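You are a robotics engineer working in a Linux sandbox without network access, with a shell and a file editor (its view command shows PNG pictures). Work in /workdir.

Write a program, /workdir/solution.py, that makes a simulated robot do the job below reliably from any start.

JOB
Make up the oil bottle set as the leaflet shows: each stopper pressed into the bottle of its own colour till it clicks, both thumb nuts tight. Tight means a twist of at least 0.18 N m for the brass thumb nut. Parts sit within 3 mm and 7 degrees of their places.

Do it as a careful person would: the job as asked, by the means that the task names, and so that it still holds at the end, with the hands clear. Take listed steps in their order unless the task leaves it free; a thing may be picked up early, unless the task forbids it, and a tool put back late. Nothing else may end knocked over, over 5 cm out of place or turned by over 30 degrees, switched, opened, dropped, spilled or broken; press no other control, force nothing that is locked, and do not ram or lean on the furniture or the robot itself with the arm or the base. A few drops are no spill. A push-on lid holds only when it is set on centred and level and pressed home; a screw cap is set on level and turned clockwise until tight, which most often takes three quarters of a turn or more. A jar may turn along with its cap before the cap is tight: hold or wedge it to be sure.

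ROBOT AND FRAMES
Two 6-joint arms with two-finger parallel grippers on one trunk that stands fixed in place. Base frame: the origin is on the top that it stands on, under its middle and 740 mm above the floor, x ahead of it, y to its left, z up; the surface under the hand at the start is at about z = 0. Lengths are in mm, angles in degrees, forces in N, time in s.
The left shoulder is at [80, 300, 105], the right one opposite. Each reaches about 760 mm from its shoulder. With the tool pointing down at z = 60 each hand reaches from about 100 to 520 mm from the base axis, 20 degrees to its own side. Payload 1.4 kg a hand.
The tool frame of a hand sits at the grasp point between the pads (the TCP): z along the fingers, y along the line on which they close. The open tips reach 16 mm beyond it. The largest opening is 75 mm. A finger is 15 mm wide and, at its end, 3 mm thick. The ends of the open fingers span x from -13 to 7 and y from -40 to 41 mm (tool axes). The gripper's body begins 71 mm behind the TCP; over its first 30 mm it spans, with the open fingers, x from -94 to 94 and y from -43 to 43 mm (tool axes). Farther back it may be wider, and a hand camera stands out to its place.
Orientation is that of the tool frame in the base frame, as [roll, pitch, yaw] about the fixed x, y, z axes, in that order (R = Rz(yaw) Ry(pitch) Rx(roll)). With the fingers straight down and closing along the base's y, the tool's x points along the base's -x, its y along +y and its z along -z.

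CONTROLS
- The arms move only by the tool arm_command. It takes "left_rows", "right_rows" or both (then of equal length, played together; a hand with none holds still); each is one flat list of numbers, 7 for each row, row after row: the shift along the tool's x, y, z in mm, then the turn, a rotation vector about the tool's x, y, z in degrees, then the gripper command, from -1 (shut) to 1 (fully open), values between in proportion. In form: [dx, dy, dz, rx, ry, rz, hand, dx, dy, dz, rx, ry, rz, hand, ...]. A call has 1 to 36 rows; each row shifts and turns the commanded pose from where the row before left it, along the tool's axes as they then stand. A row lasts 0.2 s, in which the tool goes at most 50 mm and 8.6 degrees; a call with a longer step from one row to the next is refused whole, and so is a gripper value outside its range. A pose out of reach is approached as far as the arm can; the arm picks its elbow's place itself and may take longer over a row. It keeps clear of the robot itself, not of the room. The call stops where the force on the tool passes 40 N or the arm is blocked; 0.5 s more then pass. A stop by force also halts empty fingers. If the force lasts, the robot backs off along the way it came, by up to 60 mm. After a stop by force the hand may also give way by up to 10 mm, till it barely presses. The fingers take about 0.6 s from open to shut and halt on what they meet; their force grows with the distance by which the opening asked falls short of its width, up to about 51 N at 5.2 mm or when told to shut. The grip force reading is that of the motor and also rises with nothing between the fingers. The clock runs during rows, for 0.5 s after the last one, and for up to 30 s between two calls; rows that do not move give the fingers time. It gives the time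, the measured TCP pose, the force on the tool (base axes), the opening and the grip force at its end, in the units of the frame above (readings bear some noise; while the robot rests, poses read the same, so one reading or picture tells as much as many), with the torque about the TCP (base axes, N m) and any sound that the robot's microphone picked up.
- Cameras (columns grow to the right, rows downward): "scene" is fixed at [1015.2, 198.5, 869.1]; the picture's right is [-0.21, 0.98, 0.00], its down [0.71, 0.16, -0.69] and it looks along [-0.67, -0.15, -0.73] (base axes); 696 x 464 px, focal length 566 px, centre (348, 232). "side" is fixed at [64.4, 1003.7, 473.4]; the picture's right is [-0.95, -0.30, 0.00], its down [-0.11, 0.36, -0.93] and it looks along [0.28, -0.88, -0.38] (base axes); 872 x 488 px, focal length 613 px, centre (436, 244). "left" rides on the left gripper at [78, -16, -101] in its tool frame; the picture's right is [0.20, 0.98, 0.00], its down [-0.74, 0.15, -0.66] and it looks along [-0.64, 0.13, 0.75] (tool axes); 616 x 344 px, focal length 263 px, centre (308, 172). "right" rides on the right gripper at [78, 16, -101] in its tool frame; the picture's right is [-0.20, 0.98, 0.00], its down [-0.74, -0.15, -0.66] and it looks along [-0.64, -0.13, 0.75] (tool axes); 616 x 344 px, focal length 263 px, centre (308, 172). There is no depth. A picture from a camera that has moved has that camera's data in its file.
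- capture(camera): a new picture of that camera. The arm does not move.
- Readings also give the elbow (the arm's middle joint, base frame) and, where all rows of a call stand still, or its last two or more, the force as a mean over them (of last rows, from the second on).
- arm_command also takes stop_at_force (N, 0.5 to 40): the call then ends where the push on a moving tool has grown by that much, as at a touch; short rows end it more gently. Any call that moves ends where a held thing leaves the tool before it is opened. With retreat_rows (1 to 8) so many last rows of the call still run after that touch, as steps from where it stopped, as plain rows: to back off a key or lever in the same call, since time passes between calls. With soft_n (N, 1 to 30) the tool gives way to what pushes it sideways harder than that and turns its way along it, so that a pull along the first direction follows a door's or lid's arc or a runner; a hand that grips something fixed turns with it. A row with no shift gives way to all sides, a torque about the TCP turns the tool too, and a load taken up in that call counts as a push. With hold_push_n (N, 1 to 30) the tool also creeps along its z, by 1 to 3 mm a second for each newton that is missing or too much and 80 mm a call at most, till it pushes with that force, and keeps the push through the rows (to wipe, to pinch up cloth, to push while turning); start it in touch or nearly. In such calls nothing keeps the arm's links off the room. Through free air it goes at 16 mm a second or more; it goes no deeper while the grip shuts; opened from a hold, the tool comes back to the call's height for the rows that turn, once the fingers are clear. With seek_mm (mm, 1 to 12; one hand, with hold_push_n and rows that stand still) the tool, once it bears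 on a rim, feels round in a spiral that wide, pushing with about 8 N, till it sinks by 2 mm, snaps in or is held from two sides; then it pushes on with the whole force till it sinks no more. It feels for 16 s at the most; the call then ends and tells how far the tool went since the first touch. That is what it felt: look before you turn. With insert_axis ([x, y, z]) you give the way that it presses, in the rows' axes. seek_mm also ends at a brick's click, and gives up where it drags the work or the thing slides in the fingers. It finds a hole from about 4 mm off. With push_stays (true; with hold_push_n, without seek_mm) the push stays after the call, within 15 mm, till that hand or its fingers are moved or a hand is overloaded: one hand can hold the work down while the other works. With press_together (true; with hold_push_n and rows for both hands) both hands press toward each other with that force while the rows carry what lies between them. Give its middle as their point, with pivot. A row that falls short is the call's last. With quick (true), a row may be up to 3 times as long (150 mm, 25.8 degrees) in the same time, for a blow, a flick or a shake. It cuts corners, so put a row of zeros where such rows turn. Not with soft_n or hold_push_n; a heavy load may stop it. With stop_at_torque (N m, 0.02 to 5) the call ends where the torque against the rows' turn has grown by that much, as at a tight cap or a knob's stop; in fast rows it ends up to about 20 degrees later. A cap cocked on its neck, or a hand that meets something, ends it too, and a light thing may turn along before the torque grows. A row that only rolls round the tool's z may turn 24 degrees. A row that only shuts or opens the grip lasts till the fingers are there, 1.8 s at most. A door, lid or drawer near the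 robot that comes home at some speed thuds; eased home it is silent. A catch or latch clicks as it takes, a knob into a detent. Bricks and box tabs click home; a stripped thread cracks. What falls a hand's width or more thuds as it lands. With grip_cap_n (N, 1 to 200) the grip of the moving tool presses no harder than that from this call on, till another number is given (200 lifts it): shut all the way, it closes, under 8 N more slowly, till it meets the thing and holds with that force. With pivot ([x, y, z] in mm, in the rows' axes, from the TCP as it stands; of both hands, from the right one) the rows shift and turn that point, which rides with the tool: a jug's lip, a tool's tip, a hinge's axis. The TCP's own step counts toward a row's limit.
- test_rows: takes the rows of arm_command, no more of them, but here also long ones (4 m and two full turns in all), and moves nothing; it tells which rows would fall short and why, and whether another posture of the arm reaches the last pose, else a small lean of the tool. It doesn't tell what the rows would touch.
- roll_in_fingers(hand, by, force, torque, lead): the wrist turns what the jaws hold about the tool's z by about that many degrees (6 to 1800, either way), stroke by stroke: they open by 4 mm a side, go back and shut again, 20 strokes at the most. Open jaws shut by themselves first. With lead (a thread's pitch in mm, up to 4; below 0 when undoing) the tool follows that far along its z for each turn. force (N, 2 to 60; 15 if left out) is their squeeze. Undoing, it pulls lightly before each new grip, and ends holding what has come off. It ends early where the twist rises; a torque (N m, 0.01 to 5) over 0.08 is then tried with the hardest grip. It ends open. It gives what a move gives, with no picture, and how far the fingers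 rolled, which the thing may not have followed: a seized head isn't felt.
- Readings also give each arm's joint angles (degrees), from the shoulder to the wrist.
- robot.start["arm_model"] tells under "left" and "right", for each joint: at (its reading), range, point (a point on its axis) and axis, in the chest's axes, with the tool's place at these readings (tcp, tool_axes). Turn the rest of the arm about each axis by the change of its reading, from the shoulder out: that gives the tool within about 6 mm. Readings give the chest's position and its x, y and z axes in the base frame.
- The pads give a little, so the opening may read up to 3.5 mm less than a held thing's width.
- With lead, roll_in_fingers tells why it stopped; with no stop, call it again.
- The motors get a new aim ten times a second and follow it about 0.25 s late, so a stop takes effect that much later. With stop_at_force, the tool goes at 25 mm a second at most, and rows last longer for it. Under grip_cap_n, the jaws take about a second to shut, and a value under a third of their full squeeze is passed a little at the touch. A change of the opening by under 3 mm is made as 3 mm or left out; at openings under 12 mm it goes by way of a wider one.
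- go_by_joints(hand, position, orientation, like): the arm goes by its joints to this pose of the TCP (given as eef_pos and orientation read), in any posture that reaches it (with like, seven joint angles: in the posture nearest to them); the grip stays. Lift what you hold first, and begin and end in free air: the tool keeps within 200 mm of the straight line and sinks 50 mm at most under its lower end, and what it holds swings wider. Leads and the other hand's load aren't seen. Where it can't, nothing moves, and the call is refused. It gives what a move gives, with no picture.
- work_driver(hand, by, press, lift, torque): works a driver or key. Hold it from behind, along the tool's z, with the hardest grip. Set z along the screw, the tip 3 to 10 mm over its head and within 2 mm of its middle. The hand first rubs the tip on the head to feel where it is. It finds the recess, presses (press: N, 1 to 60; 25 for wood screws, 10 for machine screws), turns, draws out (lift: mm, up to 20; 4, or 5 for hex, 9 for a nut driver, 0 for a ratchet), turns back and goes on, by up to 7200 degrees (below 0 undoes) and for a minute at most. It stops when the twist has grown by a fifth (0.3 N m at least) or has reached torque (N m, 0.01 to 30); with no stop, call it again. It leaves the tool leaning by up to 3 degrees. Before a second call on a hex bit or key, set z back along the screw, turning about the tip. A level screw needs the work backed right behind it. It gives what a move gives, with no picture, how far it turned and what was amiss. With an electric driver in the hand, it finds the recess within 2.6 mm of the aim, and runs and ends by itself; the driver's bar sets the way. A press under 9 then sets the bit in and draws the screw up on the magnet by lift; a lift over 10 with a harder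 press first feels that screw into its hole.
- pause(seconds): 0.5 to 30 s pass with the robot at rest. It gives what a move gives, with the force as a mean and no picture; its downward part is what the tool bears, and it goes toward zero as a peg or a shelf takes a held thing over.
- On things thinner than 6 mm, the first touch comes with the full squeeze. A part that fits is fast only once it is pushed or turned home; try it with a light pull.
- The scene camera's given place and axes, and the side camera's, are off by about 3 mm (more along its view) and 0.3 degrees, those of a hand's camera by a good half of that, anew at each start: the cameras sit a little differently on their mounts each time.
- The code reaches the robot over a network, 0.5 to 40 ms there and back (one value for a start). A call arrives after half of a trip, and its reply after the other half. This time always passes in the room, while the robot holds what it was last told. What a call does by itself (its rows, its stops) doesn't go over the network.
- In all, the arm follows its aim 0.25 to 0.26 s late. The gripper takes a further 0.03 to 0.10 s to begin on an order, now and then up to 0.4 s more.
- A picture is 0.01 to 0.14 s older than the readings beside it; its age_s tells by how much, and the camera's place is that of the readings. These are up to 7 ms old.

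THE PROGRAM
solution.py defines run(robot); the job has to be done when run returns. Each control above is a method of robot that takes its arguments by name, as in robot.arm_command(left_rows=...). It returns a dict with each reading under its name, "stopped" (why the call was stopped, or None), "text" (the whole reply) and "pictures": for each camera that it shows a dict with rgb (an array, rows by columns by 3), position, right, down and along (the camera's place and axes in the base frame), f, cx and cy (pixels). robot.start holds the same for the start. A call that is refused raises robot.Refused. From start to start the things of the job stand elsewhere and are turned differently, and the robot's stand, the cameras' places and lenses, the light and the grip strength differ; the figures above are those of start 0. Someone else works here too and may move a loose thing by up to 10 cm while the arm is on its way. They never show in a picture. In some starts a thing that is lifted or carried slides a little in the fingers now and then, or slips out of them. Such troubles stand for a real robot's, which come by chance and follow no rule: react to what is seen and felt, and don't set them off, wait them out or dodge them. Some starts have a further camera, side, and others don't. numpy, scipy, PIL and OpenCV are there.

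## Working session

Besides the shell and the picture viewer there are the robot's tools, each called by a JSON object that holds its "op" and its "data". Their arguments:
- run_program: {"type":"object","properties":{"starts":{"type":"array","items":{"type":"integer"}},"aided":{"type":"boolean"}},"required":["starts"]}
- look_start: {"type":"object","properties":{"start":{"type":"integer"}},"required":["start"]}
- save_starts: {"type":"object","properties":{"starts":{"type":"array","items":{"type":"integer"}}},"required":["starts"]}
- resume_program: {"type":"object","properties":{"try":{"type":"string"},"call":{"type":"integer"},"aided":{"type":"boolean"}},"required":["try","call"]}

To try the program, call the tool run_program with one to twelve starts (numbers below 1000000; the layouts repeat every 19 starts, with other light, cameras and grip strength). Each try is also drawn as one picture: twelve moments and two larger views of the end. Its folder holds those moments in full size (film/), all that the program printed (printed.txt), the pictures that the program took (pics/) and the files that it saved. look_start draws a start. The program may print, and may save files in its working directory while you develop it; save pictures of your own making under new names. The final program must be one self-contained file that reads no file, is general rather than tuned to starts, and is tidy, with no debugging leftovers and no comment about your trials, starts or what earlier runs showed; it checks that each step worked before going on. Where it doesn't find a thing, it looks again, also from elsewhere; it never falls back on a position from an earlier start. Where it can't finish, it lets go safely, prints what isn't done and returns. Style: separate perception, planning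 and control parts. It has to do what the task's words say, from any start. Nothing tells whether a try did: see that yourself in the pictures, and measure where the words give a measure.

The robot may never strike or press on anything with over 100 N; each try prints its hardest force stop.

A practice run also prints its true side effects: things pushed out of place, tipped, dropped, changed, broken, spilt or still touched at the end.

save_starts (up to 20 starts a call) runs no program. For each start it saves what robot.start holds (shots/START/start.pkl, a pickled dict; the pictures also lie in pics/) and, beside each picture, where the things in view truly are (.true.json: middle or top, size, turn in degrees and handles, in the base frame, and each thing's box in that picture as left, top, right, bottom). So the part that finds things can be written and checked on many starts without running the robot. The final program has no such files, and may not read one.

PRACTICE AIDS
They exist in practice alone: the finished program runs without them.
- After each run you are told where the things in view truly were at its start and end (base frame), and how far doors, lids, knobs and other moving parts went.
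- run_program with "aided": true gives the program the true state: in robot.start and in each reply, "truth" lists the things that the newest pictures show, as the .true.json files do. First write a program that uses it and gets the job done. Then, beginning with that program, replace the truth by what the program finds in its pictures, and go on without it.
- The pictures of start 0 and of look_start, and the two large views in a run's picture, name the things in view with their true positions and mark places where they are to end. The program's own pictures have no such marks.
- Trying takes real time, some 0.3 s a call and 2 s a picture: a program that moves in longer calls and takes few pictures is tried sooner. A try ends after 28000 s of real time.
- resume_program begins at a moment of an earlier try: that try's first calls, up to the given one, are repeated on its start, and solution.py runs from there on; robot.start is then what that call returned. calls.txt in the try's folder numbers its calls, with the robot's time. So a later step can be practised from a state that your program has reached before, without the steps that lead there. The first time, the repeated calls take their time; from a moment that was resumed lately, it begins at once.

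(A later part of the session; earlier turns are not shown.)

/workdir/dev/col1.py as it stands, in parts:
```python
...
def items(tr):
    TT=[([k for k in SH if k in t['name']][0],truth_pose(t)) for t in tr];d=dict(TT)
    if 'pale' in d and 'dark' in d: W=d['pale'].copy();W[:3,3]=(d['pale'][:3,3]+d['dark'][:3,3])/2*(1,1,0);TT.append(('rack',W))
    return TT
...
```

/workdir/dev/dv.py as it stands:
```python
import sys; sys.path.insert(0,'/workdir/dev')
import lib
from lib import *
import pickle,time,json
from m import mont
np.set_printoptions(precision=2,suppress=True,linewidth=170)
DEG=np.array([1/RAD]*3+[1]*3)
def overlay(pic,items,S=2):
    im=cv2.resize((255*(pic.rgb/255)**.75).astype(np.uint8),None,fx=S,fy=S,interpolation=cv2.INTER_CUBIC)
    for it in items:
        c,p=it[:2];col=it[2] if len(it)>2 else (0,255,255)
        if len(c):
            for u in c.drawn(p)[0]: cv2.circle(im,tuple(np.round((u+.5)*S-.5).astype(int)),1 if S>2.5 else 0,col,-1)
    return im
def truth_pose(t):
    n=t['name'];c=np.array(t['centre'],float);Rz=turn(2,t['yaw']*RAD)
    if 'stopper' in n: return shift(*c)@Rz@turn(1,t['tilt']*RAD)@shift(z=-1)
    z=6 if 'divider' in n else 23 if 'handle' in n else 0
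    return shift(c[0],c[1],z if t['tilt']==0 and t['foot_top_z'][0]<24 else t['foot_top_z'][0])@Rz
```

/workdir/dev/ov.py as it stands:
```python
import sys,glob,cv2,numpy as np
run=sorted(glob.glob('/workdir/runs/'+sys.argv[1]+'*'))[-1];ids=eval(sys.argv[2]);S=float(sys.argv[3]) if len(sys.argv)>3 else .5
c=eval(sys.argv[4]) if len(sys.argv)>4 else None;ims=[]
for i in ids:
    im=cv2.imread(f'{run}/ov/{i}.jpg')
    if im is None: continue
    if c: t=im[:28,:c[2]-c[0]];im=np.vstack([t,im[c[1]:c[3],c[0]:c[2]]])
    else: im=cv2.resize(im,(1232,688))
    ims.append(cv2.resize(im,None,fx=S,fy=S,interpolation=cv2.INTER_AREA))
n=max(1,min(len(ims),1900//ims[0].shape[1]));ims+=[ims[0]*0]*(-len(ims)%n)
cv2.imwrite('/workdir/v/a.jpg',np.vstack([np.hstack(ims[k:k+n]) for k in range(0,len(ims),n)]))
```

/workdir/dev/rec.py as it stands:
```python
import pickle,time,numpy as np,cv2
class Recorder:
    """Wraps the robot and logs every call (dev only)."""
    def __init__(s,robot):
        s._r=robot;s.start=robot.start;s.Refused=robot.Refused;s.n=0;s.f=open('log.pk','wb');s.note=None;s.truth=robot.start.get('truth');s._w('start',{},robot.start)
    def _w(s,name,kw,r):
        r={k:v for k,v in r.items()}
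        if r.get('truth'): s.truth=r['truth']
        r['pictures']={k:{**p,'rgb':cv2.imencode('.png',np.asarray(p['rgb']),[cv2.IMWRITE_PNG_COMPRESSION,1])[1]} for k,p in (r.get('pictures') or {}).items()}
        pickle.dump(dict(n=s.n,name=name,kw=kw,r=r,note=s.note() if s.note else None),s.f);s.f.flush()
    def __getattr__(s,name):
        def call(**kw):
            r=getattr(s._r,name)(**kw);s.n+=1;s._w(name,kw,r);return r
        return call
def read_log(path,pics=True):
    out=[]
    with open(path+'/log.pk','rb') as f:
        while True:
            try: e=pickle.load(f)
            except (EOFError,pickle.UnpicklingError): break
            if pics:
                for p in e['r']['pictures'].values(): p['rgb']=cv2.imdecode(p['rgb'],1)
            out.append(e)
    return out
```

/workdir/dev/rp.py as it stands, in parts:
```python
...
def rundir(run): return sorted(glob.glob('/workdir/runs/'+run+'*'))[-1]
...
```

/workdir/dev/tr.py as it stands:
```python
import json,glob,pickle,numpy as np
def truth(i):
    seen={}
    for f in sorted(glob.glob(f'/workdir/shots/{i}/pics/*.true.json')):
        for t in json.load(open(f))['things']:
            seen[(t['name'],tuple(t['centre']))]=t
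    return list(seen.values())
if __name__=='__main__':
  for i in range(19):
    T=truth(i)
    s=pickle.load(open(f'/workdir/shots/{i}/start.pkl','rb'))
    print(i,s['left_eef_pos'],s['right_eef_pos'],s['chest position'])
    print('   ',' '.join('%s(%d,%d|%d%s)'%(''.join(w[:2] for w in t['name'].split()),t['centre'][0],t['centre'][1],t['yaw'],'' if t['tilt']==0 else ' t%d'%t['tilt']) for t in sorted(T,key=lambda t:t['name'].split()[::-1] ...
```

{"op": "run_program", "data": {"starts": [11], "aided": true}}

```text
start 11: the program crashed; ended at 101 s after 53 calls; force stops 0; side effects: none; picture: runs/025_start11/film.png
truly, at the start (base frame, mm): oak caddy middle [239.0, 10.0, 105.0], turned 80.0 degrees; pale divider middle [279.0, 232.0, 34.0], turned -76.0 degrees; dark divider middle [325.0, 244.0, 34.0], turned -76.0 degrees; oak handle middle [491.0, 310.0, 29.0], turned -85.0 degrees; green oil bottle middle [237.0, -351.0, 64.0], turned -1.0 degrees; cork drip collar middle [320.0, -333.0, 6.0], turned 170.0 degrees; black oil bottle middle [376.0, -156.0, 64.0], turned 148.0 degrees; cork drip collar middle [575.0, -209.0, 6.0], turned 136.0 degrees; white oil bottle middle [394.0, -250.0, 64.0], turned -87.0 degrees; cork drip collar middle [505.0, -426.0, 6.0], turned 26.0 degrees; blue oil bottle middle [577.0, -126.0, 64.0], turned 54.0 degrees; cork drip collar middle [286.0, -227.0, 6.0], turned 158.0 degrees; brass thumb nut middle [401.0, 487.0, 8.0], turned 8.0 degrees; brass thumb nut middle [175.0, 269.0, 8.0], turned -36.0 degrees; green stopper middle [191.0, 154.0, 13.0], turned 103.0 degrees; black stopper middle [452.0, 133.0, 14.0], turned 147.0 degrees
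truly, at the end (base frame, mm): oak caddy middle [239.0, 10.0, 105.0], turned 80.0 degrees; pale divider middle [279.0, 232.0, 34.0], turned -76.0 degrees; dark divider middle [325.0, 244.0, 34.0], turned -76.0 degrees; oak handle middle [240.0, 9.0, 191.0], turned -100.0 degrees; green oil bottle middle [237.0, -351.0, 64.0], turned -1.0 degrees; cork drip collar middle [320.0, -333.0, 6.0], turned 170.0 degrees; black oil bottle middle [376.0, -156.0, 64.0], turned 148.0 degrees; cork drip collar middle [575.0, -209.0, 6.0], turned 136.0 degrees; white oil bottle middle [394.0, -250.0, 64.0], turned -87.0 degrees; cork drip collar middle [505.0, -426.0, 6.0], turned 26.0 degrees; blue oil bottle middle [577.0, -126.0, 64.0], turned 54.0 degrees; cork drip collar middle [286.0, -227.0, 6.0], turned 158.0 degrees; brass thumb nut middle [399.0, 491.0, 8.0], turned 32.0 degrees; brass thumb nut middle [175.0, 269.0, 8.0], turned -36.0 degrees; green stopper middle [191.0, 154.0, 13.0], turned 103.0 degrees; black stopper middle [452.0, 133.0, 14.0], turned 147.0 degrees
Traceback (most recent call last):
  File "/workdir/dev/pr4.py", line 62, in run
    _run(robot);robot=S['r'];nutexp(robot,KK[0])
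                             ~~~~~~^^^^^^^^^^^^^
  File "/workdir/dev/pr4.py", line 44, in nutexp
    k.check_hold(arm,nut,w['caddy'],w['handle']);miss()
    ~~~~~~~~~~~~^^^^^^^^^^^^^^^^^^^^^^^^^^^^^^^^
  File "/workdir/src/j_job.py", line 133, in check_hold
    raise Setback("the %s isn't in the fingers" % thing.name)
lib.Setback: the nut isn't in the fingers
```

```bash
cd /workdir; cat runs/025_start11/say.txt | cut -c1-260| head -60; tail -5 runs/025_start11/printed.txt
```

```text
15 #6 p4 == handle left 1.2 [46.6 -0.0 173.9 4.4 -0.0 12.6]
28 #19 p9 gripped handle opening 21.1 off [0.3 -0.1 0.1 0.5 0.4 -1.4]
41 #27 p14    miss [-0.3 -0.3 -0.4 2.2 -0.9 49.2] F [-1.3 0.6 -2.1]
45 #31 p16    miss [0.1 0.0 -0.3 0.6 0.1 28.1] F [0.4 -1.1 0.7]
49 #33 p17    miss [0.0 -0.2 0.2 -0.1 -0.5 14.9] F [0.0 0.1 0.0]
49 #33 p17   gate 25 height 14.9
52 #35 p18    miss [-0.5 0.2 0.0 -1.0 -0.8 1.7] F [1.8 -2.5 3.8]
52 #35 p18   down 1.7
56 #39 p19 released handle 0.98 [-0.0 0.0 0.2 -0.3 -0.7 0.2]
56 #39 p19 == nut left 4.8 [0.0 -35.0 0.0 -6.0 0.0 17.8]
65 #48 p23 gripped nut opening 24.5 off [-0.1 -0.1 -0.1 0.2 -0.2 0.2]
67 #49 p23 SETBACK the nut isn't in the fingers
67 #49 p23 sweep -95.0 100.00000000000001
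    k.check_hold(arm,nut,w['caddy'],w['handle']);miss()
    ~~~~~~~~~~~~^^^^^^^^^^^^^^^^^^^^^^^^^^^^^^^^
  File "/workdir/src/j_job.py", line 133, in check_hold
    raise Setback("the %s isn't in the fingers" % thing.name)
lib.Setback: the nut isn't in the fingers
```

```bash
cd /workdir; cat > dev/lt.py <<'EOF'
from rp import *
L=read_log(rundir(sys.argv[1]),False);a,b=int(sys.argv[2]),int(sys.argv[3])
for e in L:
    if a<=e['n']<=b and e['name']!='capture':
        r=e['r'];h='left' if 'left_rows' in e['kw'] else 'right'
        print(e['n'],h,len(e['kw'].get(h+'_rows',[]))//7,r['clock'],r[h+'_eef_pos'],'op',r[h+'_opening'],r[h+'_grip_force'],'F',r[h+'_force'],r[h+'_wrist_torque'],r['stopped'],[(k,v) for k,v in r.items() if 'sound' in k],[l for l in r['text'].split('\n') if not l.startswith(('left_','right_','chest','clock'))] if len(sys.argv)>4 else '')
EOF
python3 dev/lt.py 025 44 52 1; python3 dev/ov.py 025 "[20,21,22,23]" 0.7
```

```text
44 left 13 81.4 [400.1, 482.9, 32.7] op 39.1 0.1 F [-0.2, -0.3, -0.6] [0.01, 0.01, 0.0] None [] ["left joints allow a turn about the tool's z of: [90.0, -150.0]"]
46 left 9 83.8 [399.6, 482.7, 12.2] op 39.1 0.0 F [-3.2, -1.3, 2.3] [-0.03, -0.05, -0.04] None [] ["left joints allow a turn about the tool's z of: [90.0, -150.0]"]
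48 left 4 85.4 [400.0, 481.6, 12.3] op 24.5 60.0 F [-0.7, 0.5, -0.4] [-0.02, 0.0, 0.01] None [] ["left joints allow a turn about the tool's z of: [90.0, -150.0]"]
49 left 10 87.5 [400.4, 481.4, 49.6] op 0.0 46.5 F [0.4, 0.1, -0.8] [0.0, -0.02, -0.02] stopped in row 9 (left hand): the held thing left the tool; the commanded pose is now the measured one [] ["left joints allow a turn about the tool's z of: [90.0, -150.0]", 'stopped in row 9 (left hand): the held thing left the tool; the commanded pose is now the measured one']
50 left 36 95.5 [220.2, -73.7, 310.5] op 0.0 46.3 F [-2.4, 1.9, -0.6] [-0.01, -0.05, 0.03] None [] ["left joints allow a turn about the tool's z of: [210.0, -30.0]"]
51 left 4 96.8 [209.1, -78.1, 312.6] op 0.0 46.3 F [-1.2, 2.0, -0.9] [-0.03, -0.02, -0.03] None [] ["left joints allow a turn about the tool's z of: [210.0, -30.0]"]
```

View /workdir/v/a.jpg

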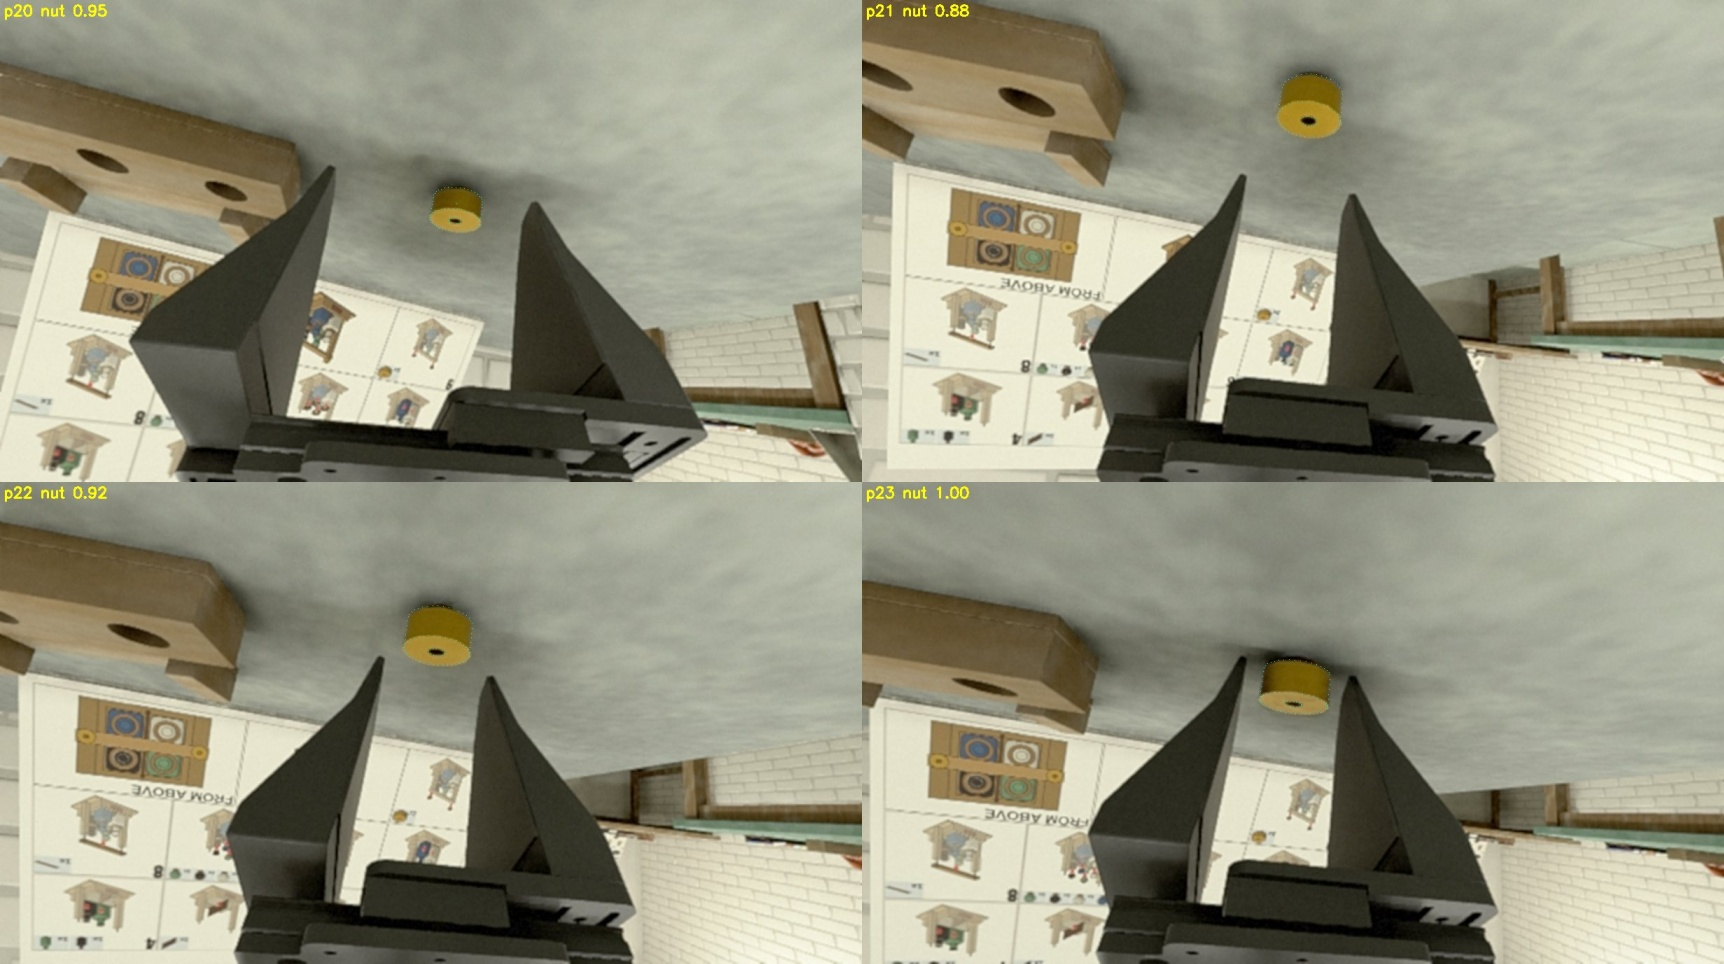

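```bash
cd /workdir; cat dev/fz1.py dev/fz2.py dev/lay.py dev/plot.py; python3 dev/plot.py
```

```text
from dv import *
class FW:
    def __init__(s):
        st=pickle.load(open('shots/0/start.pkl','rb'));s.belief=Belief();s.arms={h:Arm(s.belief,h,st) for h in SIDES}
        for a in s.arms.values(): a.errors[:]=0
    def fence(s): return np.array([-220,-800]),np.array([700,800])
CELLS={'black':(29.5,30),'green':(-29.5,30),'blue':(29.5,-30),'white':(-29.5,-30)}
STEPS=[('pale divider',shift(z=22),28),('dark divider',shift(z=9)@turn(2,np.pi/2),62)]+[(c+' bottle',shift(*CELLS[c],6.5),66) for c in COLOURS]+[('collar',shift(*CELLS[c],103),40) for c in COLOURS]+[(c+' stopper',shift(*CELLS[c],137),24) for c in COLOURS]+[('handle',shift(z=184.2),30)]+[('nut',shift(x,0,196),18) for x in STUDS]
def place_costs(w,arm,C,k,extra=()):
    name,T,lift=STEPS[k];g=grasps_of(name);obs=[(KINDS['caddy'],C)]+[(KINDS[n],C@t) for n,t,_ in STEPS[:k]]+list(extra)
    tools=(C@T@g.turns)[None]@g.tools[:,None]
    return stand_costs(Space(w,arm,obs,g.opening-4,company=False),tools,lift).min(1)+g.costs
if __name__=='__main__':
  w=FW();a=w.arms['left']
  for r in (200,260,320,380,440,500):
    for yaw in (0,30,60,90,120,150):
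      C=shift(60+r,300)@turn(2,yaw*RAD);c=[]
      for k in range(17):
        x=place_costs(w,a,C,k)
        if 'stopper' in STEPS[k][0]: x=x[np.abs(grasps_of(STEPS[k][0]).tools[:,2,2])<np.cos(54*RAD)]
        c.append(x.min())
      print(r,'%3d'%yaw,' '.join('%4.1f'%v for v in [c[0],c[1],max(c[2:6]),max(c[6:10]),max(c[10:14]),c[14],max(c[15:])]),end=' | ' if yaw%60==0 else '\n')
from fz1 import *
LAY=pickle.load(open('dev/lay.pkl','rb'));w=FW()
for i,L in LAY.items():
    C=dict(L)['caddy'];out=[]
    left=[x for x in L if x[0]!='caddy']
    for k,(name,T,lift) in enumerate(STEPS):
        g=grasps_of(name);cand=[x for x in left if x[0]==name]
        if not cand: out.append('   -   ');continue
        me=cand[0];left=[x for x in left if x is not me];obs=[(KINDS[n],P) for n,P in left];pk={};pl={}
        for h,a in w.arms.items():
            tools=(me[1]@g.turns)[None]@g.tools[:,None]
            if 'stopper' in name:
                s=np.arange(360)*RAD;yy=(me[1]@turn(2,s))[:,2,1];s0=s[np.argmin(np.abs(yy))];tools=(me[1]@turn(2,np.array([s0,s0+np.pi])))[None]@g.tools[:,None]
            pk[h]=stand_costs(Space(w,a,obs+[(KINDS['caddy'],C)],g.opening,company=False),tools,g.lift).min(1)
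            pl[h]=place_costs(w,a,C,k,obs)
        d={h:(pk[h]+pl[h]).min() for h in pk};h=min(d,key=d.get)
        out.append('%s%4.0f  '%(h[0].upper(),d[h]) if np.isfinite(d[h]) else '%3.0f/%-3.0f'%(min(v.min() for v in pk.values()),min(v.min() for v in pl.values())))
    print('%2d'%i,' '.join(out))
from dv import *
from tr import truth
from det1 import tname
class Rb:
    def __init__(s,st): s.start=st
    def capture(s,camera): return s.start
out={}
for i in range(19):
    w=World(Rb(pickle.load(open(f'shots/{i}/start.pkl','rb'))))
    for c in ('scene','side','left','right'):
        if c in w.cameras: w.inspect(c)
    L=[(t.name,t.where()) for t in w.known() if t.name in('rack','rest','block','leaflet') or 'stopper' in t.name]
    for t in truth(i):
        n=tname(t['name']);T=truth_pose(t)
        if 'stopper' in n and n in dict(L): continue
        L.append((n,T))
        if n=='pale divider' and 'rack' not in dict(L): L.append(('rack',T@shift(0,24,-6)))
        if n=='handle' and 'rest' not in dict(L): L.append(('rest',T@shift(0,0,-23)))
    out[i]=L;D=dict(L)
    print(i,len(L),[n for n in ('block','leaflet','blue stopper','white stopper') if n not in D],(carry(D['leaflet'],(0,0,0))[:2].round(),round(yaw_of(D['leaflet'])/RAD)) if 'leaflet' in D else '')
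pickle.dump(out,open('dev/lay.pkl','wb'))
from dv import *
COL={'black':(0,0,0),'green':(0,160,0),'blue':(255,60,0),'white':(200,0,200),'nut':(0,200,255),'collar':(30,90,170),'leaflet':(150,150,150)}
def plan_im(L,txt='',S=.3):
    im=np.full((int(900*S),int(1450*S),3),255,np.uint8);P=lambda p:np.round(np.stack([725-p[...,1],780-p[...,0]],-1)*S).astype(np.int32)
    for c,r in (((0,0),50),((60,300),40),((60,-300),40)): cv2.circle(im,tuple(P(np.array(c))),int(r*S),(90,90,90),-1)
    for y in (300,-300): cv2.circle(im,tuple(P(np.array((60,y)))),int(400*S),(220,220,220),1)
    for n,T in L:
        k=KINDS[n]
        for m,h in zip(k.middles,k.halves):
            cv2.polylines(im,[cv2.convexHull(P(carry(T,corners(m-h,m+h))))],True,COL.get(n.split()[0],(60,120,200)),1)
    cv2.putText(im,txt,(3,15),0,.5,(0,0,255));im[-1]=im[:,-1]=0
    return im
if __name__=='__main__':
    LAY=pickle.load(open('dev/lay.pkl','rb'));ims=[plan_im(L,str(i)) for i,L in LAY.items()];ims.append(ims[0]*0)
    cv2.imwrite('v/a.png',np.vstack([np.hstack(ims[k:k+4]) for k in range(0,20,4)]))
```

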